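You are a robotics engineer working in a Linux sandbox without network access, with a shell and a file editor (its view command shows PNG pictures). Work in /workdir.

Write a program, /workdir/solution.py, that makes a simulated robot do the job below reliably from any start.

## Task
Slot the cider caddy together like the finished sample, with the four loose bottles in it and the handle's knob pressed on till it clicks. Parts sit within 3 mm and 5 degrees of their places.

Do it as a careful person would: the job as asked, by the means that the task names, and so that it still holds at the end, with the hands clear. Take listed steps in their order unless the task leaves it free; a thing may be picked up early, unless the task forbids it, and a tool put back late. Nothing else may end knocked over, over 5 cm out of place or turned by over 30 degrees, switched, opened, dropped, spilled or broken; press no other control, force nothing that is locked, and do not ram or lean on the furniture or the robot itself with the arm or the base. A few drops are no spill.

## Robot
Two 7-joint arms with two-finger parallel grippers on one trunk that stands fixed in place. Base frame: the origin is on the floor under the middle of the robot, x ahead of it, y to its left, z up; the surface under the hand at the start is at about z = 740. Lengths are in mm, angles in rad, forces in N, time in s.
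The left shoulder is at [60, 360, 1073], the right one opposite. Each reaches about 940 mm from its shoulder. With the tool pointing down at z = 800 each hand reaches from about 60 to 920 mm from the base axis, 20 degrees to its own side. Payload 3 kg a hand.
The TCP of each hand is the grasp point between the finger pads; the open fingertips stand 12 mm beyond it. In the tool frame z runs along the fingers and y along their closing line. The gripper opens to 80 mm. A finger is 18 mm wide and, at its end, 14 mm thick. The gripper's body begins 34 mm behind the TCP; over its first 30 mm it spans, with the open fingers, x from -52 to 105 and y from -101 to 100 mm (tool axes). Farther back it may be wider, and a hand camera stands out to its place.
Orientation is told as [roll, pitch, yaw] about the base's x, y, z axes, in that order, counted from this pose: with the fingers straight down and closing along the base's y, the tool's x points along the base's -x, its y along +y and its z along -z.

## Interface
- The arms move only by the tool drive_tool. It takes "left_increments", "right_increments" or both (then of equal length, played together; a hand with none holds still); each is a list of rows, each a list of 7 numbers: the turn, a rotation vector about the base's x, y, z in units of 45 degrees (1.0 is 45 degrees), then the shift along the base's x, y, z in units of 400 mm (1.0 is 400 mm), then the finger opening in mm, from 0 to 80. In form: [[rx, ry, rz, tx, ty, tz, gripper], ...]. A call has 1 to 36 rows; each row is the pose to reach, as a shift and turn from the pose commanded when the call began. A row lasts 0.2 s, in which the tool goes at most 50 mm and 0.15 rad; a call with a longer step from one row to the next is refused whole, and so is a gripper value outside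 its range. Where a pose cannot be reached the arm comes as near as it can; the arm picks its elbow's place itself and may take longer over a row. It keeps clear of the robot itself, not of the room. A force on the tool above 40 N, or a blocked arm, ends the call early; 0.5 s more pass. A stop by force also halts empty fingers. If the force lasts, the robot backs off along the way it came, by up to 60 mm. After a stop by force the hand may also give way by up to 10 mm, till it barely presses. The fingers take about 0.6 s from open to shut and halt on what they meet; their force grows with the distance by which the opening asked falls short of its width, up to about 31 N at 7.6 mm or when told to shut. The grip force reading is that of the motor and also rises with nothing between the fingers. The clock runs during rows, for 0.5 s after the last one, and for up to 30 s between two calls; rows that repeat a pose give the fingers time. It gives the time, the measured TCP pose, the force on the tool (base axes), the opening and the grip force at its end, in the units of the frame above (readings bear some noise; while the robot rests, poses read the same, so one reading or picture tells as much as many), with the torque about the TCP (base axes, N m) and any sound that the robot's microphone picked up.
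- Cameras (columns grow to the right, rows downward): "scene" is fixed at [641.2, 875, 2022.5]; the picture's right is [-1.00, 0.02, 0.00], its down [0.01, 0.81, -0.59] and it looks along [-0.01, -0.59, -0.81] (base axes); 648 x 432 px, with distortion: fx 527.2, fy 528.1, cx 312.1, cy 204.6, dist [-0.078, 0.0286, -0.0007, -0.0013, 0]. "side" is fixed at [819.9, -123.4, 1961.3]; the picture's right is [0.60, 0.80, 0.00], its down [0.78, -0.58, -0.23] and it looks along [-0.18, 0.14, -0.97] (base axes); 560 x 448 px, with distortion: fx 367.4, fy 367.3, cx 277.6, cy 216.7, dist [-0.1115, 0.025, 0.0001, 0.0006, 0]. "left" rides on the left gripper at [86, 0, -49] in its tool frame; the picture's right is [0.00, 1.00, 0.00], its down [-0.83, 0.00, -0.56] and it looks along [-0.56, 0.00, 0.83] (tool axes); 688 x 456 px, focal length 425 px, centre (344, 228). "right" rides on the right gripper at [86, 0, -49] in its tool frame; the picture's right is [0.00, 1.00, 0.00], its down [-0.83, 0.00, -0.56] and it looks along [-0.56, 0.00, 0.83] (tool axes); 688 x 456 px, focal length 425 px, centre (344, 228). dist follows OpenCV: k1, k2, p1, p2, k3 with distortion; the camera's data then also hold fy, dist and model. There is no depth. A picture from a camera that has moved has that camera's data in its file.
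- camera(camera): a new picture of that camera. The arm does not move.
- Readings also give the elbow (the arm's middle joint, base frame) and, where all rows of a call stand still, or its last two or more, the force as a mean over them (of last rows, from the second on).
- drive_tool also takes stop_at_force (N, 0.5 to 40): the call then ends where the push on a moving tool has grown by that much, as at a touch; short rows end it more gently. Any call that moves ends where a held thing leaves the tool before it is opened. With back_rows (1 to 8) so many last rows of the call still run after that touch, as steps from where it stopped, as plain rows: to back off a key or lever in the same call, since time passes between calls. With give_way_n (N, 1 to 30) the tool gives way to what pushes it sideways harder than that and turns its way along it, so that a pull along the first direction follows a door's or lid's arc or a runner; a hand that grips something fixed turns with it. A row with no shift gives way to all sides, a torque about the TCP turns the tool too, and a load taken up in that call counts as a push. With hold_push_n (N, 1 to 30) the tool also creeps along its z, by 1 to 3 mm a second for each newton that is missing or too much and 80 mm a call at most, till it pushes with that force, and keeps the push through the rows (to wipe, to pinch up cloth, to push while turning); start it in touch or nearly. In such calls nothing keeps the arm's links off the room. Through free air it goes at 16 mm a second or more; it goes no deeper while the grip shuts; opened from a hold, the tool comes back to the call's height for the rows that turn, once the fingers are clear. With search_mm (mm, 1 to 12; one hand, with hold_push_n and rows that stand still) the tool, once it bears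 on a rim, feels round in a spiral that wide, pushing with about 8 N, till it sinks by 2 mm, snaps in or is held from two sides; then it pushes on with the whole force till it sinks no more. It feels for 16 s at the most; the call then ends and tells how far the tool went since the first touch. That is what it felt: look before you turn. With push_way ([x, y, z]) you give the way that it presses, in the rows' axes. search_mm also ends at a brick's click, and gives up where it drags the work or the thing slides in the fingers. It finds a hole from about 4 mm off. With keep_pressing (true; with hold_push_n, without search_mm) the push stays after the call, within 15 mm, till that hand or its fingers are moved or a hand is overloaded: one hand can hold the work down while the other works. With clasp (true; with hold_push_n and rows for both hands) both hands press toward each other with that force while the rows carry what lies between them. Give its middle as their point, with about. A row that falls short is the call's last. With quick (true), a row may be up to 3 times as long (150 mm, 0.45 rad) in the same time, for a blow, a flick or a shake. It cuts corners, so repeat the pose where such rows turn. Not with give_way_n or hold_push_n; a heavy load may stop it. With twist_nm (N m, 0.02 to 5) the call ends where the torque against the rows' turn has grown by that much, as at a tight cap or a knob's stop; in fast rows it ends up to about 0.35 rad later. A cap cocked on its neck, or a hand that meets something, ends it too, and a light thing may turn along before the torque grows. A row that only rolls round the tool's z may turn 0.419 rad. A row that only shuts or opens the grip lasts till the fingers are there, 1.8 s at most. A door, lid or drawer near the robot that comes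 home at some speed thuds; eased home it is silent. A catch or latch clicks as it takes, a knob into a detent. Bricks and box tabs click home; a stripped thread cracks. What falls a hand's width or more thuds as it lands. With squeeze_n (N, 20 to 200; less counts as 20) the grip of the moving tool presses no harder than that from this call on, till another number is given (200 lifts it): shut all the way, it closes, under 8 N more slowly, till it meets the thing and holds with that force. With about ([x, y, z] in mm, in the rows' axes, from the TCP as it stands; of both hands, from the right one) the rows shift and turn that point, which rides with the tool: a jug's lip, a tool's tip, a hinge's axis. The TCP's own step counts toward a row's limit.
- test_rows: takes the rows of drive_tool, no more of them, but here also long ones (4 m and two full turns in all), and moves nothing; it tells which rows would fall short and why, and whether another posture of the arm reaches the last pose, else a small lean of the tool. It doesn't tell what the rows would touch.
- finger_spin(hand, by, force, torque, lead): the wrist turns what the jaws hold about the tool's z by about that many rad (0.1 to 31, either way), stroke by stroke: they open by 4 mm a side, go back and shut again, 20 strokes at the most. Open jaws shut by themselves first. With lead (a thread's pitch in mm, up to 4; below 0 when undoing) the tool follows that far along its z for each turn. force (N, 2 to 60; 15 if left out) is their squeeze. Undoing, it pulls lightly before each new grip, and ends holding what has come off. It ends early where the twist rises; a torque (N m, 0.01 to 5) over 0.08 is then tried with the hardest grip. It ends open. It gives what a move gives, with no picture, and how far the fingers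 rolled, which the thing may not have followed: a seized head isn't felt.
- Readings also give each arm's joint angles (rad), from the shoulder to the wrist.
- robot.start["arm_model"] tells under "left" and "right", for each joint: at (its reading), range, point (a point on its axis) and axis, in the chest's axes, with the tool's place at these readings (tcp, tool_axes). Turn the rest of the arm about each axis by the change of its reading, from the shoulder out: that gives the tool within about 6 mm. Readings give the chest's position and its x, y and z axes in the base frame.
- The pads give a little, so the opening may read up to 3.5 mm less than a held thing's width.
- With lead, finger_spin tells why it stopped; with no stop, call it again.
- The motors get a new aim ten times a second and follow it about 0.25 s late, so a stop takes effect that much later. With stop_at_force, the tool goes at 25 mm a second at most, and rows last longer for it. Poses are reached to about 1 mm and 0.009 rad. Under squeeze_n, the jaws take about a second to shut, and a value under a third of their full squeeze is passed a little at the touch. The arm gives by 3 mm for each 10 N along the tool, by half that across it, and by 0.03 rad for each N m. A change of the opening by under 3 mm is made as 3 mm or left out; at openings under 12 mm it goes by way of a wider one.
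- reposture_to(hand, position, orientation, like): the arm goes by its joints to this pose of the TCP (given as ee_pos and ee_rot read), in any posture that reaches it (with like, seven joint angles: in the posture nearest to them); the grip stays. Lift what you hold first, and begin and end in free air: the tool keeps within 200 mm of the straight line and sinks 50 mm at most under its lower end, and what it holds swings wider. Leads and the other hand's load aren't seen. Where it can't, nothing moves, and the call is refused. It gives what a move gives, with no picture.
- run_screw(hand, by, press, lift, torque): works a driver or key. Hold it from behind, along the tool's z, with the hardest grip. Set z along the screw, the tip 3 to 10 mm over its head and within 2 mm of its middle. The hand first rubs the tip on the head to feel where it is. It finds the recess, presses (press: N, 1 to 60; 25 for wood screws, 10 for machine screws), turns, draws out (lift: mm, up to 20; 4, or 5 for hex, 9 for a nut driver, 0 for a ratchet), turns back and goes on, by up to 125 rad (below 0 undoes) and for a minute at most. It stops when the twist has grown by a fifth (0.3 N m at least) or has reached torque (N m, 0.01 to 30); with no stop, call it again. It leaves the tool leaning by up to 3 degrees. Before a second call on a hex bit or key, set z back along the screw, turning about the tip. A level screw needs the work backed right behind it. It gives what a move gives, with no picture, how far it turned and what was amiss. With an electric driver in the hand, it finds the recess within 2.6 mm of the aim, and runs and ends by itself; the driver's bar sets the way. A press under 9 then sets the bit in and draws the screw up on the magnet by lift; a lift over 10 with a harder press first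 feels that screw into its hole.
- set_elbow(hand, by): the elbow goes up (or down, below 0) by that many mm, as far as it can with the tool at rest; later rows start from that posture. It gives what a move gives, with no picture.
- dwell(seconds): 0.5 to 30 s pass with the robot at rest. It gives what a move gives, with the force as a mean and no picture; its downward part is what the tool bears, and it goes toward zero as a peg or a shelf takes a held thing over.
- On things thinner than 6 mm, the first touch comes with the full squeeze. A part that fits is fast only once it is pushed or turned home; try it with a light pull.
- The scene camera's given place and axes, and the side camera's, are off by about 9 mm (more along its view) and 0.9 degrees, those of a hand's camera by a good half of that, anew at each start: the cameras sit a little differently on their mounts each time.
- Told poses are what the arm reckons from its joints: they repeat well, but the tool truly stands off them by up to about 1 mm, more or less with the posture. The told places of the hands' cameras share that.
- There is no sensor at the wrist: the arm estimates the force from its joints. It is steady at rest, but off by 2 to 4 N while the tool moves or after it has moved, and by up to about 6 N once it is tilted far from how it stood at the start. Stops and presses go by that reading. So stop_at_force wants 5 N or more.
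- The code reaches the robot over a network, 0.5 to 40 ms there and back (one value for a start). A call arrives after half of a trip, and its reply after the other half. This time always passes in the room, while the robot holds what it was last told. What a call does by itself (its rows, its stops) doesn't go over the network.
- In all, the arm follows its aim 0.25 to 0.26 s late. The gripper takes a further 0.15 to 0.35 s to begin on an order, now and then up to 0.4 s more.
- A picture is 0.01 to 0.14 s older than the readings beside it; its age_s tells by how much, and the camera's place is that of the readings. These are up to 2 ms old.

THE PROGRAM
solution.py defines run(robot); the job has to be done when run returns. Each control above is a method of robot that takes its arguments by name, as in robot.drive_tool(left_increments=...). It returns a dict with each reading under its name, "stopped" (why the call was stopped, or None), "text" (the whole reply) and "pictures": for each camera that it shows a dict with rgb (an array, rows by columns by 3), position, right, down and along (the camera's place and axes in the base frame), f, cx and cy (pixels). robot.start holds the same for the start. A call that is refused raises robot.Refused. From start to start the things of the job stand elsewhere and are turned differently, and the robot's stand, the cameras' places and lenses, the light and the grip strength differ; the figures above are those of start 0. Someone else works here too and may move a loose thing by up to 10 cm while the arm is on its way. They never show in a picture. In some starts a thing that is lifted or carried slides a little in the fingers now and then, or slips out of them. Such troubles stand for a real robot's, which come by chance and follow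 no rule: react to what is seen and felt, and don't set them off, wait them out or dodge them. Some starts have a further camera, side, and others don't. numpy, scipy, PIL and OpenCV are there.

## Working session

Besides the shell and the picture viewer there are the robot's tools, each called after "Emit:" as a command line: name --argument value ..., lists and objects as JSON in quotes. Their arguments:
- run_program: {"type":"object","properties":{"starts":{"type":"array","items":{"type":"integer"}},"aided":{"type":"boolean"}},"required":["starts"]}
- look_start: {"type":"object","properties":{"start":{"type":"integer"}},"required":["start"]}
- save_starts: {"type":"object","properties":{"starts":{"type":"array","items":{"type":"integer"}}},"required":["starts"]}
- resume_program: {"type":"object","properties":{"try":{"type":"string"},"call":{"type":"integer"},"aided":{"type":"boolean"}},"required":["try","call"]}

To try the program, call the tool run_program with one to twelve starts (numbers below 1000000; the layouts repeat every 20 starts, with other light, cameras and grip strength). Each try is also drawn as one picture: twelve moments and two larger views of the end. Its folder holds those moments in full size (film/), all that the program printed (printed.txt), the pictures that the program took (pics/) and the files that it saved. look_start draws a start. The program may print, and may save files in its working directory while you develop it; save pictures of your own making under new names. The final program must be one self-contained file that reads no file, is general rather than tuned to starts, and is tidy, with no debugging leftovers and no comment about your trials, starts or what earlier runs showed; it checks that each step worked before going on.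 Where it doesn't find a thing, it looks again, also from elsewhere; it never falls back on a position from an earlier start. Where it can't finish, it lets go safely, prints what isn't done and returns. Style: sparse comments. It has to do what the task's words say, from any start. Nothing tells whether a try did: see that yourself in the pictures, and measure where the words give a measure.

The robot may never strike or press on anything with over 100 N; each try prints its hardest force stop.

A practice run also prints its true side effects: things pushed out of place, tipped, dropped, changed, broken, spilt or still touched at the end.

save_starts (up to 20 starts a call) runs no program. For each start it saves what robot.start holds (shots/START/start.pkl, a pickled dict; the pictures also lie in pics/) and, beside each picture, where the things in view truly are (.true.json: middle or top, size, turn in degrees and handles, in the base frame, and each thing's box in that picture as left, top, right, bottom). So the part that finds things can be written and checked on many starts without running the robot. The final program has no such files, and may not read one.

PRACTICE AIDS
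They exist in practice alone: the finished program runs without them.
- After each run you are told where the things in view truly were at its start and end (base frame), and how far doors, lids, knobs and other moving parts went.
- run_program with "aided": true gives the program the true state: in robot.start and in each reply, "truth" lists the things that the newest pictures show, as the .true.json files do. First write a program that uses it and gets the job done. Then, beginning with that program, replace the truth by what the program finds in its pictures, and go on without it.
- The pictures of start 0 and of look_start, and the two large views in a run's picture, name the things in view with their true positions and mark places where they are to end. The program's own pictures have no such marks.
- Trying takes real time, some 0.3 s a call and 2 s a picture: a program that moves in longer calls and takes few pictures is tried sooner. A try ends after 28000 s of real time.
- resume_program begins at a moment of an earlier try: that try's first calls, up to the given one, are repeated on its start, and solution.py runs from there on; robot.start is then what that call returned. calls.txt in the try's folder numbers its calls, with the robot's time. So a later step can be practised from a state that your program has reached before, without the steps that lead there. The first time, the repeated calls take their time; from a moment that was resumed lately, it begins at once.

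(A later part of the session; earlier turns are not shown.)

```bash
cd /workdir && python3 mkfinal.py /workdir/final_046.py && grep -H "slipped out" runs/*/printed.txt | sed 's/printed.txt:.*the \(.*\) slipped.*/ \1/' | sort -u | awk '{$1=substr($1,6); print}' | tr '\n' ';'; echo; cat td.py | head -30; sed -n 330,565p src/g_plan.py
```

```text
unused def run
2717 lines; longest 140 ; over 140: 0
015_start1/ handle;015_start14/ knob;015_start14/ peg;016_start14/ knob;016_start22/ end;016_start3/ peg;016_start45/ peg;022_start10/ end;022_start10/ rail;022_start11/ floor;022_start11/ lower divider;022_start11/ peg;022_start11/ rail;022_start5/ bottle;022_start5/ end;022_start5/ handle;022_start5/ knob;022_start6/ end;022_start8/ bottle;022_start8/ floor;022_start8/ knob;023_start21/ knob;023_start35/ floor;023_start35/ rail;025_start24/ end;025_start33/ upper divider;025_start37/ end;025_start37/ floor;025_start37/ upper divider;025_start38/ end;025_start38/ floor;025_start38/ rail;025_start38/ upper divider;025_start39/ bottle;025_start39/ end;025_start39/ knob;027_start101/ bottle;030_start103/ knob;031_start108/ rail;031_start111/ peg;038_start112/ lower divider;038_start112/ peg;038_start116/ peg;045_start111/ rail;
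# td.py rundirs : slip-out statistics
import pickle,sys,glob,numpy as np
for d in sys.argv[1:]:
    try: log=pickle.load(open(d+'/log.pkl','rb'))
    except Exception: continue
    last=None;grip={};n=0;out=[]
    for k,(c,kw,o) in enumerate(log):
        if not o or 'left_ee_pos' not in o: continue
        for h in('left','right'):
            r=kw.get(h+'_increments') if c=='drive_tool' else None
            if r and r[-1][6]==0 and h not in grip and o[h+'_width']>3: grip[h]=(k,o['time_s'],np.array(o[h+'_ee_pos']),o[h+'_width']);n+=1
            elif h in grip and (o[h+'_width']<grip[h][3]-5 or 'held thing left' in o['text']):
                g=grip.pop(h);p=np.array(o[h+'_ee_pos']);out.append(f"  call {k} {h} pick#{n} w={g[3]} dt={o['time_s']-g[1]:.1f} moved={np.round(p-g[2])} z={p[2]-740:.0f} stopped={o['stopped']} heard={o.get('heard')}")
            elif h in grip and r and r[-1][6]>0: grip.pop(h)
        last=o
    print(d,'picks',n,'t',last and last['time_s']);print('\n'.join(out))
        return np.inf, None

    def plan_handover(self, thing, goal, way, ignored=(), limit=26.0, arms=None):
        """The best way for one arm to take a thing as it lies and to pass it to the other, which puts it at the goal."""
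        things = [t for t in self.things if t is not thing and t not in ignored]
        best = Plan(limit)
        for arm in () if self.tightness(thing.shape, goal, way, things) > 8 else arms or self.arms:
            firsts = self.takes(arm.other, thing, ignored)[:8]
            puts = [(grasp, *self.putting(arm, grasp, thing.shape, goal, way, things)) for grasp in GRASPS[thing.shape] if firsts]
            seconds = [Plan(cost + grasp.cost, thing, arm, grasp, None, put, goal, way) for grasp, cost, put in puts if put is not None]
            pairs = sorted(itertools.product(firsts, seconds), key=lambda pair: pair[0].cost + pair[1].cost)
            for (first, second), twin in itertools.product(pairs[:60], twins(thing.shape)[::6 if thing.shape.round else 1]):
                if first.cost + second.cost + 3.5 < best.cost:
                    cost, meeting = self.meeting(first, second, inv(first.grasp.T) @ twin @ second.grasp.T)
                    if first.cost + second.cost + cost < best.cost:
                        best = Plan(first.cost + second.cost + cost, thing, arm, second.grasp, twin, second.put, goal, way)
                        best.giver, best.meeting = first, meeting
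        return best

    def openings(self, thing, others, ground, rubbing):
        """Shifts along the table that are free for a part, those first after which a hand has most room to take it.

        With rubbing, the part may brush the stands on a short way.
        """
        gaps, shifts, rubs = {t: between(thing, t, 6) for t in others}, [], []
        for yaw in range(0, 360, 15):
            rub = 0
            for length in range(12, 200, 12):
                moved = Thing(thing.shape, at(yaw=yaw) @ at(length) @ at(yaw=-yaw) @ thing.T)
                met = [t for t, before in gaps.items() if between(moved, t, 6) < before - 1.5]
                rub += len(met)
                if inset(self.outline, moved.middle) < 40 or rub > 3 * rubbing or any(t.shape not in STANDS for t in met):
                    break
                shifts += [moved.p - thing.p] * (length > 20)
                rubs += [rub] * (length > 20)
        options = [(tool, grasp.opening) for grasp in all_grasps(thing.shape) for twin in twins(thing.shape)
                   if (tool := thing.T @ twin @ grasp.T)[2, 2] < -0.5 and abs(tool[2, 1]) < 0.1 + 0.3 * (thing.shape in BOARDS)]
        if not (shifts and options):
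            return []
        awkward = np.minimum(*(arm.chain.solve([tool for tool, _ in options])[1] for arm in self.arms))
        shifts = np.array(shifts)
        costs = [np.minimum(extra, 9) + 9 * ramp(ground.clearance(hand_points(*option) + shifts[:, None]).min(1), 25, 0)
                 for option, extra in zip(options, awkward)]
        return shifts[np.argsort(np.sort(costs, 0)[:3].mean(0) + norm(shifts, axis=1) / 60 + rubs)]

    def plan_drag(self, thing, rubbing):
        """An arm, its pose with the shut fingertips on top of a part, and the shift by which they draw it into the open."""
        others = [t for t in self.things if t is not thing]
        ground, sky = Ground(others), thing.middle + 9000 * Z
        feet = (thing.middle + sheet(48, 48, 0, 8)) * [1, 1, 0] + TABLE * Z
        tops = sky + (feet - sky) * thing.shape.entry(apply(inv(thing.T), sky), apply(inv(thing.T), feet), 0)[:, None].clip(0, 1)
        heights = tops[:, 2].reshape(13, 13) - TABLE
        solid = (ndimage.minimum_filter(heights, 3) > 4 if thing.shape in BOARDS else heights > 0.85 * heights.max()).ravel()
        tops = sorted(tops[solid], key=lambda top: norm(top - thing.middle))
        hands = [hand_pose((0, 0, 0), yaw, lean) @ at(-9.5 * np.sign(lean), 0, -12) for yaw in range(0, 360, 30) for lean in (0, 25, 45)]
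        presses = [(shifted(hand, top), norm(top - thing.middle) / 25 + 4 * (1 + hand[2, 2]))
                   for top in tops[::len(tops) // 7 + 1] for hand in hands]
        options = sorted(((cost + awkward, arm, tool) for arm in self.arms if presses
                          for (tool, cost), awkward in zip(presses, arm.chain.solve([tool for tool, _ in presses])[1])
                          if np.isfinite(awkward) and arm.room(tool, others, 0, limit=4) > 3), key=lambda option: option[0])
        for by in self.openings(thing, others, ground, rubbing)[:40] if options else ():
            for _, arm, tool in options[:40]:
                path = [shifted(tool, by * share + z * Z) for share, z in ((1, 0), (0.5, 0), (0, 0), (0, 40), (1, 40))]
                if self.stance(arm, path, others, 0) < 12:
                    return arm, tool, by

    def arms_for(self, seat):
        """The handle and the knob each go in by the arm on their side, so that the other arm can back them up."""
        return {HANDLE: [self.left], KNOB: [self.right]}.get(seat.shape, self.arms)

    def plan_seat(self, seat, ignored=(), in_hand=False, leeway=0):
        """The best plan to fill a seat with one of the loose parts."""
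        best, goal = Plan(), self.goal(seat)
        for thing in sorted(self.loose(seat.shape), key=lambda t: norm(t.p - goal[:3, 3]))[:1 if in_hand else None]:
            limit = min(best.cost, 9 + leeway + 3 * (seat.shape not in SMALL) + 2 * self.regrasps[thing])
            plan = self.plan(thing, goal, self.way(seat), ignored, in_hand, limit, self.arms_for(seat))
            best = plan if plan.arm else best
        return best

    def onwards(self, seat):
        """The ways to fill a seat with a part that is already in a hand, the best first."""
        goal = self.goal(seat)
        thing = min(self.loose(seat.shape), key=lambda t: norm(t.p - goal[:3, 3]))
        plans = [self.plan(thing, goal, self.way(seat), self.small(), True, 18, [arm], [grasp])
                 for arm in self.arms_for(seat) for grasp in GRASPS[seat.shape]]
        return sorted((plan for plan in plans if plan.arm), key=lambda plan: plan.cost)

    def sweep(self, plan, in_hand=False):
        """The forearm, the hand and its load at the stations of a plan."""
        grasp = plan.grasp
        poses = [] if in_hand or plan.giver else self.coming(plan.thing.T @ plan.taken @ grasp.T)
        poses += [] if plan.goal is None else self.going(plan.goal @ plan.put @ grasp.T, plan.way)
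        parts = [part for T in poses for part in plan.arm.body(T, grasp.opening, (plan.thing.shape, inv(grasp.T)))]
        balls = [Thing(ball, pose(p)) for q in plan.arm.chain.solve(poses)[0] for ball, p in zip(BALLS, plan.arm.chain.links(q))]
        parts += [ball for ball in balls if ball.lowest < TABLE + 150]
        return parts + (self.sweep(plan.giver) if plan.giver else [])

    def crowd(self, site):
        """The small things that would be in the way of work at a site, or hard to get at beside it."""
        room = apply(site, np.concatenate([sheet(160, 135, 10), HEAD_ROOM] + [options[0] for options in LANES]))
        return [t for t in self.small() if t.distance(room).min() < 14]

    def sites(self):
        """Poses of the floor that leave room for the work, with their costs, the best first; its x points to the left."""
        fixed = [t for t in self.things if t not in self.caddy() + self.small()]
        early, late = (Ground([t for t in fixed if t in self.sample or t.shape not in gone])
                       for gone in ((LOWER, UPPER), (LOWER, UPPER, END, RAIL)))
        present = at(*self.floor.p[:2], TABLE, 90 + wrap(heading(self.floor.T) - 90, 180))
        grid = itertools.product(range(470, 721, 8), range(-160, 161, 8), range(42, 139, 8))
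        sites = np.array([present] + [at(x, y, TABLE, yaw) for x, y, yaw in grid])
        costs = []
        for part in np.array_split(sites, 40):
            def placed(points):
                return points @ part[:, :3, :3].transpose(0, 2, 1) + part[:, None, :3, 3]

            room = np.minimum(early.clearance(placed(END_ROOM)).min(1), late.clearance(placed(HEAD_ROOM)).min(1))
            edge = inset(self.outline, placed(sheet(135, 78, 0, 150))).min(1)
            lanes = np.array([[late.clearance(placed(points)).min(1) for points in options] for options in LANES])
            costs += list(6 * ramp(room, 36, 0) ** 2 + 5 * ramp(edge, 45, 0) ** 2 + 50 * (np.minimum(room, edge) < 4)
                          + (4 * ramp(lanes, 20, 0) ** 2 + 20 * (lanes < 2) + [[0], [1]]).min(1).sum(0))
        yaws = np.array([heading(T) for T in sites])
        costs += ((yaws - 90) / 30) ** 2 + ((sites[:, 0, 3] - 570) / 110) ** 2 + (sites[:, 1, 3] / 130) ** 2
        costs[0] -= 0.8
        for k in np.argsort(costs)[:100]:
            costs[k] += 0.4 * (len(self.crowd(sites[k])) - 7)
        found = []
        for _ in range(5):
            k = np.argmin(costs)
            found.append((costs[k], sites[k]))
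            costs += 30 * ramp(norm(sites[:, :2, 3] - sites[k, :2, 3], axis=1) + 2 * np.abs(yaws - yaws[k]), 50, 0)
        return found

    def riders(self, stand):
        """The parts that lie on the rest or stand in a rack, the tallest last."""
        shapes = {REST: [HANDLE], RACK: [LOWER, UPPER, RAIL, END]}.get(stand.shape, [])
        return [t for shape in shapes for t in self.loose(shape)
                if stand.distance(t.hull).min() < 3 and norm((t.middle - stand.middle)[:2]) < 70]

    def slide_by(self, stand, by):
        for thing in [stand] + self.riders(stand):
            thing.T = shifted(thing.T, by)

    def slides(self):
        """Ways to make room by sliding the holder, the rest or a rack whose divider is boxed in a little outward: {stand: shift}."""
        choices = []
        for stand in self.loose(HOLDER) + self.loose(REST) + self.loose(RACK):
            load = [stand] + self.riders(stand)
            others = [t for t in self.things if t not in load + self.small()]
            ways = [turn(Z * rad(yaw)) @ Y * np.sign(stand.p[1]) for yaw in (0, 30, -30, 60, -60)]
            if stand.shape is RACK:
                divider = load[1]
                around = [t for t in others + load if t is not divider]
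                boxed_in = all(self.taking(arm, grasp, divider, around)[0] > 8 for grasp in GRASPS[divider.shape] for arm in self.arms)
                ways = [stand.T[:3, 1]] * boxed_in
            free = [(stand, SLIDE * way) for way in ways if inset(self.outline, stand.hull + SLIDE * way).min() > 8
                    and all(between(Thing(t.shape, shifted(t.T, SLIDE * way)), other, 10) > 8 for t in load for other in others)]
            choices.append(free[:1] + [None] * (stand.shape is not RACK or not free))
        return [dict(filter(None, choice)) for choice in itertools.product(*choices)]

    def rehearse(self, site):
        """Plans the whole build at a site; returns the cost of its hardest step."""
        before, costs = {t: t.T for t in self.things}, [0.0]
        if not self.stands_at(site):
            costs.append(self.plan(self.floor, site, UP, self.small(), limit=20).cost)
        self.floor.T = site
        while self.open_seats() and max(costs) < 20:
            for seat in self.open_seats():
                plan = self.plan_seat(seat, self.small(), seat.shape in SMALL)
                if plan.arm:
                    plan.thing.T, seat.thing = self.goal(seat), plan.thing
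                    costs.append(plan.cost)
                    break
            else:
                costs.append(30 - len(costs) / 2)
                note("stuck at", seat.shape.name)
        for seat in self.seats:
            seat.thing = None
        restore_poses(before)
        note("rehearsal", site[:3, 3], heading(site), np.array(costs))
        return max(costs)

    def stands_at(self, site):
        return np.all(np.array(gap(nearest_twin(FLOOR, self.floor.T, site), site)) < (5, 2.5))

    def choose_site(self):
        """Where to build, and what to slide aside for it."""
        def supposing(slides, task, *arguments):
            for stand, by in slides.items():
                self.slide_by(stand, by)
            result = task(*arguments)
            for stand, by in slides.items():
                self.slide_by(stand, -by)
            return result

        options = [(cost + 2.5 * len(slides), site, slides) for slides in self.slides() for cost, site in supposing(slides, self.sites)]
        tried = []
        for cost, site, slides in sorted(options, key=lambda option: option[0])[:8]:
            note("site cost", cost, [t.name for t in slides])
            tried.append((supposing(slides, self.rehearse, site) + 0.6 * len(tried), site, slides))
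            if min(entry[0] for entry in tried) < 6.5 + 0.6 * len(tried):
                break
        _, site, slides = min(tried, key=lambda entry: entry[0])
        return site, {stand: shifted(stand.T, by) for stand, by in slides.items()}

    def spots(self, thing, lie, keep_clear, onward=None, both_hands=False):
        """Free poses on the table, the best first; with onward (a plan), ones from which its hand can take the thing."""
        ground = Ground([t for t in self.things if t is not thing] + keep_clear)
        grid = np.stack(np.meshgrid(np.arange(420, 860, 12), np.arange(-560, 561, 12), [TABLE]), -1).reshape(-1, 3)
        here = thing.middle * [1, 1, 0] + TABLE * Z
        reach = np.minimum(*(norm(grid - arm.chain.shoulder, axis=1) for arm in self.arms))
        travel = norm(grid - here, axis=1) / 300 + 2 * ramp(reach, 700, 900)
        travel += both_hands * 5 * ramp(np.abs(grid[:, 1]), 130, 350)
        yaws, costs = heading(thing.T) + np.arange(0, 360, 20), []
        for yaw in yaws:
            T = at(yaw=yaw) @ lie
            outline = grid[:, None] + apply(T, thing.shape.hull[::len(thing.shape.hull) // 24]) * [1, 1, 0]
            room = np.minimum(ground.clearance(outline), inset(self.outline, outline) + 10).min(1)
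            cost = travel + 3 * ramp(room, 100, 22) ** 2 + 99 * (room < 22) + abs(wrap(yaw - yaws[0])) / 400
            if onward:
                tool = T @ onward.grasp.T
                hand = np.concatenate([apply(backed(tool, by), PALM.hull[::8]) for by in (0, 50)])
                wrists = grid + apply(tool, -207 * Z) - onward.arm.chain.shoulder
                twist = wrap(yaw_of(tool) - np.degrees(np.arctan2(wrists[:, 1], wrists[:, 0])) + 45 * onward.arm.sign)
                cost += 6 * ramp(ground.clearance(grid[:, None] + hand[hand[:, 2] < 300]).min(1), 30, 0) ** 2
                cost += 4 * (ramp(np.abs(twist), 90, 160) + ramp(norm(wrists, axis=1), 620, 780) + ramp(norm(wrists, axis=1), 400, 280))
                cost += 5 * ramp(-onward.arm.sign * grid[:, 1], 130, 350)
            costs.append(cost)
        costs = np.array(costs)
        for _ in range(30):
            k, j = np.unravel_index(np.argmin(costs), costs.shape)
            if costs[k, j] < 99:
                yield at(*grid[j], yaws[k]) @ lie
            costs += ramp(norm(grid - grid[j], axis=1), 70, 20) * (1 + 2 * ramp(np.abs(wrap(yaws - yaws[k])), 80, 20))[:, None]
```

```bash
cd /workdir && cp final_046.py solution.py && diff final_038.py solution.py; grep -n "open(\|pickle\|truth\|note(" solution.py
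```

```text
2093c2093,2106
<     def let_go(self, arm):
---
>     def clings(self, arm, thing):
>         """Whether a part that was let go has gone along with one of the opening fingers."""
>         views, others = [arm.snap()], [t for t in self.things if t is not thing]
>         spare, results = (arm.width - arm.grasp.width) / 2, []
>         for y in (0, spare, -spare):
>             guess = Thing(thing.shape, arm.T @ at(y=y) @ arm.hold)
>             quality = fit({guess: FIXED}, views, others, FAR[1:], [([guess], arm.T @ at(z=PAD), spread(2, 1.5))])
>             aside = apply(inv(arm.T) @ guess.T @ inv(arm.hold), PAD * Z)[1]
>             results.append((merit(quality, [guess]) - 0.1 * bool(y), abs(aside)))
>         share, aside = max(results)
>         return share > 0.55 and aside > spare - 1
> 
>     def let_go(self, arm, thing):
>         """Opens the fingers and rises; a part that stays on one of them is first gripped and let go again."""
2094a2108,2113
>         for _ in range(2):
>             if not self.clings(arm, thing):
>                 break
>             print(f"Setback: the {thing.name} stayed on a finger.")
>             arm.grip(0)
>             arm.release()
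2124c2143
<         self.let_go(arm)
---
>         self.let_go(arm, thing)
2193c2212
<             self.let_go(plan.arm)
---
>             self.let_go(plan.arm, grip)
2312a2332,2336
> def drift(shape, tool):
>     """How far from where it hangs a part comes to stand; for a bottle that goes by the hand's lean."""
>     return tool[:3, :3] @ [-0.6, 0, 3.7] * [1, 1, 0] * (shape is BOTTLE)
> 
> 
2376c2400,2401
<         return shifted(self.goal(seat) @ twin, step) @ inv(arm.hold)
---
>         tool = self.goal(seat) @ twin @ inv(arm.hold)
>         return shifted(tool, step - drift(seat.shape, tool))
2408c2433
<             home = (self.goal(seat)[:3, 3] + aside - arm.held.p) * [1, 1, seat.shape is not END]
---
>             home = (self.goal(seat)[:3, 3] + aside - drift(seat.shape, arm.T) - arm.held.p) * [1, 1, seat.shape is not END]
2425c2450
<             self.let_go(arm)
---
>             self.let_go(arm, thing)
2512c2537
<         self.let_go(arm)
---
>         self.let_go(arm, thing)
2670c2695
<                     self.let_go(arm)
---
>                     self.let_go(arm, arm.held)
```

Emit:
run_program --starts '[124,125,126,127,128,129]'

```text
start 124: the program ran to its end; ended at 1328 s after 785 calls; force stops 0; side effects: none; picture: runs/046_start124/film.png
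truly, at the start (base frame, mm): caddy floor middle [553.0, 45.0, 754.0], turned 149.0 degrees; caddy divider middle [780.0, 243.0, 778.0], turned 39.0 degrees; caddy divider middle [645.0, -133.0, 778.0], turned 28.0 degrees; caddy end middle [711.0, 329.0, 849.0], turned 39.0 degrees; locking peg middle [417.0, -170.0, 766.0], turned -74.0 degrees; caddy rail middle [745.0, 286.0, 773.0], turned 39.0 degrees; caddy end middle [697.0, -231.0, 849.0], turned 28.0 degrees; locking peg middle [552.0, -118.0, 766.0], turned -108.0 degrees; caddy rail middle [671.0, -182.0, 773.0], turned 28.0 degrees; pear cider bottle middle [564.0, 444.0, 806.0], turned -107.0 degrees; pear cider bottle middle [763.0, 524.0, 806.0], turned -10.0 degrees; pear cider bottle middle [645.0, -389.0, 806.0], turned -23.0 degrees; pear cider bottle middle [848.0, -350.0, 806.0], turned 97.0 degrees; caddy handle middle [496.0, 289.0, 764.0], turned -8.0 degrees; handle knob middle [775.0, -360.0, 751.0], turned -149.0 degrees; handle rest middle [497.0, 289.0, 752.0], turned -98.0 degrees
truly, at the end (base frame, mm): caddy floor middle [557.0, 63.0, 754.0], turned 58.0 degrees; caddy divider middle [558.0, 63.0, 798.0], turned -121.0 degrees; caddy divider middle [558.0, 64.0, 798.0], turned 149.0 degrees; caddy end middle [595.0, 125.0, 841.0], turned -32.0 degrees; locking peg middle [510.0, -13.0, 770.0], turned -31.0 degrees; caddy rail middle [616.0, 26.0, 815.0], turned -122.0 degrees; caddy end middle [519.0, 2.0, 841.0], turned -32.0 degrees; locking peg middle [604.0, 139.0, 770.0], turned -32.0 degrees; caddy rail middle [498.0, 99.0, 815.0], turned 58.0 degrees; pear cider bottle middle [547.0, 110.0, 834.0], turned 99.0 degrees; pear cider bottle middle [604.0, 74.0, 834.0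], turned -133.0 degrees; pear cider bottle middle [509.0, 52.0, 834.0], turned 49.0 degrees; pear cider bottle middle [570.0, 15.0, 834.0], turned -25.0 degrees; caddy handle middle [558.0, 64.0, 919.0], turned -32.0 degrees; handle knob middle [511.0, -12.0, 919.0], turned -32.0 degrees
Setback: the handle slipped out of the fingers.
The knob clicked home.

start 125: the program ran to its end; ended at 1505 s after 924 calls; force stops 0; side effects: none; picture: runs/046_start125/film.png
truly, at the start (base frame, mm): caddy floor middle [584.0, -97.0, 754.0], turned -9.0 degrees; caddy divider middle [698.0, 128.0, 778.0], turned 1.0 degrees; caddy divider middle [653.0, -280.0, 778.0], turned -5.0 degrees; caddy end middle [696.0, 238.0, 849.0], turned 1.0 degrees; locking peg middle [495.0, -423.0, 766.0], turned -156.0 degrees; caddy rail middle [697.0, 183.0, 773.0], turned 1.0 degrees; caddy end middle [643.0, -390.0, 849.0], turned -5.0 degrees; locking peg middle [841.0, -283.0, 766.0], turned -2.0 degrees; caddy rail middle [648.0, -335.0, 773.0], turned -5.0 degrees; pear cider bottle middle [738.0, 357.0, 806.0], turned -39.0 degrees; pear cider bottle middle [504.0, 346.0, 806.0], turned 114.0 degrees; pear cider bottle middle [617.0, -517.0, 806.0], turned 73.0 degrees; pear cider bottle middle [406.0, -211.0, 806.0], turned -25.0 degrees; caddy handle middle [478.0, 107.0, 764.0], turned 1.0 degrees; handle knob middle [736.0, -470.0, 751.0], turned 18.0 degrees; grooved holder middle [697.0, 183.0, 754.0], turned -89.0 degrees
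truly, at the end (base frame, mm): caddy floor middle [590.0, -54.0, 754.0], turned 82.0 degrees; caddy divider middle [589.0, -54.0, 798.0], turned -97.0 degrees; caddy divider middle [589.0, -54.0, 798.0], turned -7.0 degrees; caddy end middle [600.0, 17.0, 841.0], turned -8.0 degrees; locking peg middle [602.0, 34.0, 770.0], turned -8.0 degrees; caddy rail middle [522.0, -45.0, 815.0], turned -98.0 degrees; caddy end middle [581.0, -126.0, 841.0], turned -8.0 degrees; locking peg middle [577.0, -143.0, 770.0], turned -8.0 degrees; caddy rail middle [659.0, -63.0, 815.0], turned 82.0 degrees; pear cider bottle middle [560.0, -15.0, 834.0], turned -158.0 degrees; pear cider bottle middle [628.0, -23.0, 834.0], turned 24.0 degrees; pear cider bottle middle [551.0, -85.0, 834.0], turned -178.0 degrees; pear cider bottle middle [618.0, -93.0, 834.0], turned -82.0 degrees; caddy handle middle [591.0, -53.0, 919.0], turned -8.0 degrees; handle knob middle [578.0, -142.0, 919.0], turned 172.0 degrees
Setback: the peg has shifted in the fingers.
The knob clicked home.

start 126: the program ran to its end; ended at 1297 s after 819 calls; force stops 0; side effects: none; picture: runs/046_start126/film.png
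truly, at the start (base frame, mm): caddy floor middle [574.0, 65.0, 754.0], turned 170.0 degrees; caddy divider middle [775.0, 297.0, 778.0], turned 21.0 degrees; caddy divider middle [648.0, -129.0, 778.0], turned 4.0 degrees; caddy end middle [736.0, 400.0, 849.0], turned 21.0 degrees; locking peg middle [573.0, -54.0, 766.0], turned 29.0 degrees; caddy rail middle [756.0, 349.0, 773.0], turned 21.0 degrees; caddy end middle [656.0, -239.0, 849.0], turned 4.0 degrees; locking peg middle [477.0, -250.0, 766.0], turned -54.0 degrees; caddy rail middle [652.0, -184.0, 773.0], turned 4.0 degrees; pear cider bottle middle [865.0, 516.0, 806.0], turned 77.0 degrees; pear cider bottle middle [537.0, 550.0, 806.0], turned 155.0 degrees; pear cider bottle middle [721.0, -351.0, 806.0], turned -18.0 degrees; pear cider bottle middle [430.0, -69.0, 806.0], turned 20.0 degrees; caddy handle middle [503.0, 309.0, 764.0], turned 2.0 degrees; handle knob middle [511.0, -328.0, 751.0], turned -62.0 degrees; handle rest middle [504.0, 308.0, 752.0], turned -88.0 degrees
truly, at the end (base frame, mm): caddy floor middle [615.0, 88.0, 754.0], turned 74.0 degrees; caddy divider middle [615.0, 88.0, 798.0], turned -106.0 degrees; caddy divider middle [615.0, 88.0, 798.0], turned -16.0 degrees; caddy end middle [636.0, 157.0, 841.0], turned -16.0 degrees; locking peg middle [591.0, 2.0, 770.0], turned -16.0 degrees; caddy rail middle [682.0, 69.0, 815.0], turned -106.0 degrees; caddy end middle [596.0, 19.0, 841.0], turned -16.0 degrees; locking peg middle [640.0, 174.0, 770.0], turned -14.0 degrees; caddy rail middle [549.0, 107.0, 815.0], turned 74.0 degrees; pear cider bottle middle [639.0, 45.0, 834.0], turned -63.0 degrees; pear cider bottle middle [658.0, 112.0, 834.0], turned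 47.0 degrees; pear cider bottle middle [573.0, 64.0, 834.0], turned 74.0 degrees; pear cider bottle middle [592.0, 131.0, 834.0], turned -55.0 degrees; caddy handle middle [615.0, 90.0, 919.0], turned -16.0 degrees; handle knob middle [591.0, 3.0, 919.0], turned -16.0 degrees
The knob clicked home.

start 127: the program ran to its end; ended at 1296 s after 783 calls; force stops 0; side effects: none; picture: runs/046_start127/film.png
truly, at the start (base frame, mm): caddy floor middle [576.0, -80.0, 754.0], turned -44.0 degrees; caddy divider middle [714.0, 115.0, 778.0], turned 26.0 degrees; caddy divider middle [665.0, -275.0, 778.0], turned 0.0 degrees; caddy end middle [665.0, 214.0, 849.0], turned 26.0 degrees; locking peg middle [412.0, -40.0, 766.0], turned -34.0 degrees; caddy rail middle [689.0, 164.0, 773.0], turned 26.0 degrees; caddy end middle [665.0, -385.0, 849.0], turned 0.0 degrees; locking peg middle [440.0, -363.0, 766.0], turned -84.0 degrees; caddy rail middle [665.0, -330.0, 773.0], turned 0.0 degrees; pear cider bottle middle [659.0, 372.0, 806.0], turned -127.0 degrees; pear cider bottle middle [558.0, 355.0, 806.0], turned -47.0 degrees; pear cider bottle middle [624.0, -456.0, 806.0], turned -112.0 degrees; pear cider bottle middle [851.0, -268.0, 806.0], turned -163.0 degrees; caddy handle middle [470.0, 193.0, 764.0], turned -1.0 degrees; handle knob middle [559.0, -241.0, 751.0], turned -127.0 degrees; key holder middle [500.0, -290.0, 755.0], turned -90.0 degrees
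truly, at the end (base frame, mm): caddy floor middle [558.0, -48.0, 754.0], turned 90.0 degrees; caddy divider middle [558.0, -48.0, 798.0], turned 89.0 degrees; caddy divider middle [558.0, -49.0, 798.0], turned -1.0 degrees; caddy end middle [559.0, 25.0, 841.0], turned -1.0 degrees; locking peg middle [558.0, -138.0, 770.0], turned -1.0 degrees; caddy rail middle [489.0, -47.0, 815.0], turned -91.0 degrees; caddy end middle [557.0, -120.0, 841.0], turned 0.0 degrees; locking peg middle [559.0, 41.0, 770.0], turned 180.0 degrees; caddy rail middle [627.0, -49.0, 815.0], turned 89.0 degrees; pear cider bottle middle [524.0, -14.0, 834.0], turned 122.0 degrees; pear cider bottle middle [592.0, -14.0, 834.0], turned -120.0 degrees; pear cider bottle middle [523.0, -84.0, 834.0], turned 6.0 degrees; pear cider bottle middle [591.0, -83.0, 834.0], turned 121.0 degrees; caddy handle middle [558.0, -46.0, 919.0], turned -1.0 degrees; handle knob middle [556.0, -136.0, 919.0], turned 179.0 degrees
The knob clicked home.

start 128: the program ran to its end; ended at 1286 s after 808 calls; force stops 0; side effects: none; picture: runs/046_start128/film.png
truly, at the start (base frame, mm): caddy floor middle [698.0, 59.0, 754.0], turned 83.0 degrees; caddy divider middle [843.0, 256.0, 778.0], turned 0.0 degrees; caddy divider middle [755.0, -135.0, 778.0], turned -9.0 degrees; caddy end middle [842.0, 366.0, 849.0], turned 0.0 degrees; locking peg middle [541.0, -190.0, 766.0], turned 90.0 degrees; caddy rail middle [843.0, 311.0, 773.0], turned 0.0 degrees; caddy end middle [738.0, -244.0, 849.0], turned -9.0 degrees; locking peg middle [938.0, -344.0, 766.0], turned 120.0 degrees; caddy rail middle [747.0, -189.0, 773.0], turned -9.0 degrees; pear cider bottle middle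 [908.0, 457.0, 806.0], turned 178.0 degrees; pear cider bottle middle [731.0, 556.0, 806.0], turned 15.0 degrees; pear cider bottle middle [806.0, -343.0, 806.0], turned -2.0 degrees; pear cider bottle middle [702.0, -438.0, 806.0], turned 109.0 degrees; caddy handle middle [571.0, 304.0, 764.0], turned -28.0 degrees; handle knob middle [630.0, -343.0, 751.0], turned 115.0 degrees; key holder middle [600.0, -140.0, 755.0], turned -90.0 degrees
truly, at the end (base frame, mm): caddy floor middle [663.0, 80.0, 754.0], turned 90.0 degrees; caddy divider middle [663.0, 80.0, 798.0], turned -90.0 degrees; caddy divider middle [663.0, 80.0, 798.0], turned -1.0 degrees; caddy end middle [664.0, 153.0, 841.0], turned -1.0 degrees; locking peg middle [663.0, 169.0, 770.0], turned -1.0 degrees; caddy rail middle [732.0, 80.0, 815.0], turned -91.0 degrees; caddy end middle [662.0, 8.0, 841.0], turned 0.0 degrees; locking peg middle [662.0, -10.0, 770.0], turned 180.0 degrees; caddy rail middle [594.0, 81.0, 815.0], turned 89.0 degrees; pear cider bottle middle [697.0, 114.0, 834.0], turned -107.0 degrees; pear cider bottle middle [629.0, 114.0, 834.0], turned -104.0 degrees; pear cider bottle middle [628.0, 46.0, 834.0], turned 103.0 degrees; pear cider bottle middle [697.0, 46.0, 834.0], turned -175.0 degrees; caddy handle middle [663.0, 82.0, 919.0], turned -1.0 degrees; handle knob middle [661.0, -8.0, 919.0], turned -1.0 degrees
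Setback: the lower divider slipped out of the fingers.
The knob clicked home.

start 129: the program ran to its end; ended at 1216 s after 749 calls; force stops 0; side effects: none; picture: runs/046_start129/film.png
truly, at the start (base frame, mm): caddy floor middle [628.0, 98.0, 754.0], turned -92.0 degrees; caddy divider middle [684.0, 254.0, 778.0], turned 2.0 degrees; caddy divider middle [609.0, -100.0, 778.0], turned 31.0 degrees; caddy end middle [680.0, 364.0, 849.0], turned 2.0 degrees; locking peg middle [510.0, 128.0, 766.0], turned 156.0 degrees; caddy rail middle [682.0, 309.0, 773.0], turned 2.0 degrees; caddy end middle [665.0, -194.0, 849.0], turned 31.0 degrees; locking peg middle [425.0, -227.0, 766.0], turned 33.0 degrees; caddy rail middle [637.0, -147.0, 773.0], turned 31.0 degrees; pear cider bottle middle [851.0, 479.0, 806.0], turned -132.0 degrees; pear cider bottle middle [565.0, 494.0, 806.0], turned 49.0 degrees; pear cider bottle middle [526.0, -314.0, 806.0], turned -65.0 degrees; pear cider bottle middle [727.0, -450.0, 806.0], turned 158.0 degrees; caddy handle middle [504.0, 337.0, 764.0], turned 10.0 degrees; handle knob middle [742.0, -306.0, 751.0], turned 0.0 degrees; key holder middle [500.0, -140.0, 755.0], turned -90.0 degrees
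truly, at the end (base frame, mm): caddy floor middle [583.0, 96.0, 754.0], turned -50.0 degrees; caddy divider middle [584.0, 96.0, 798.0], turned -50.0 degrees; caddy divider middle [584.0, 96.0, 798.0], turned -140.0 degrees; caddy end middle [537.0, 152.0, 841.0], turned 40.0 degrees; locking peg middle [641.0, 28.0, 770.0], turned -139.0 degrees; caddy rail middle [530.0, 52.0, 815.0], turned -51.0 degrees; caddy end middle [629.0, 40.0, 841.0], turned 40.0 degrees; locking peg middle [525.0, 164.0, 770.0], turned 40.0 degrees; caddy rail middle [636.0, 140.0, 815.0], turned 130.0 degrees; pear cider bottle middle [589.0, 146.0, 834.0], turned -27.0 degrees; pear cider bottle middle [534.0, 100.0, 834.0], turned -36.0 degrees; pear cider bottle middle [579.0, 46.0, 834.0], turned 63.0 degrees; pear cider bottle middle [633.0, 91.0, 834.0], turned -77.0 degrees; caddy handle middle [582.0, 97.0, 919.0], turned 40.0 degrees; handle knob middle [639.0, 28.0, 919.0], turned -140.0 degrees
The knob clicked home.
```

```bash
cd /workdir && cmp solution.py final_046.py && echo same && wc -l solution.py && ls ends | tail -5 && cat chk.py | head -60
```

```text
same
2717 solution.py
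027.txt
031.txt
039.txt
045.txt
# chk.py file : lines "start: <end truth text>" -> errors in the floor's frame
import re,sys,numpy as np
nom={'end':[(s*72.3,0,841.2) for s in(1,-1)],'rail':[(0,s*69.2,815) for s in(1,-1)],'divider':[(0,0,798)],'peg':[(s*88.9,0,769.5) for s in(1,-1)],
     'bottle':[(s*34.8,t*34.8,834) for s in(1,-1) for t in(1,-1)],'handle':[(s*0.8,0,919.5) for s in (1,-1)],'knob':[(s*88.9,0,919.5) for s in (1,-1)]}
want=dict(end=2,rail=2,divider=2,peg=2,bottle=4,handle=1,knob=1)
for line in open(sys.argv[1]):
    if ':' not in line: continue
    st,txt=line.split(':',1)
    items=[(n.split()[-1],np.array(eval(c)),float(a)) for n,c,a in re.findall(r'([a-z ]+?) middle (\[[^\]]*\]), turned (-?[\d.]+)',txt)]
    f=[i for i in items if i[0]=='floor'][0]
    best=None
    for d in np.arange(-0.5,0.51,0.1):
        a=np.radians(f[2]+d);R=np.array([[np.cos(a),np.sin(a),0],[-np.sin(a),np.cos(a),0],[0,0,1]]);c=np.r_[f[1][:2],0]
        out=[]
        for n,p,y in items:
            if n in nom:
                e=min((R@(p-c)-q for q in nom[n]),key=np.linalg.norm)
                out.append((n,np.linalg.norm(e),0 if n=='bottle' else abs((y-f[2]+45)%90-45)))
        s=sum(o[1]**2 for o in out)
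        if best is None or s<best[0]: best=(s,out)
    out=best[1]
    miss={k:v-sum(o[0]==k for o in out) for k,v in want.items() if sum(o[0]==k for o in out)<v}
    print(st,'max %.1f mm %.0f deg |'%(max(o[1] for o in out),max(o[2] for o in out)),' '.join('%s %.1f'%(o[0][:3],o[1]) for o in out),'| not listed:',miss)
```

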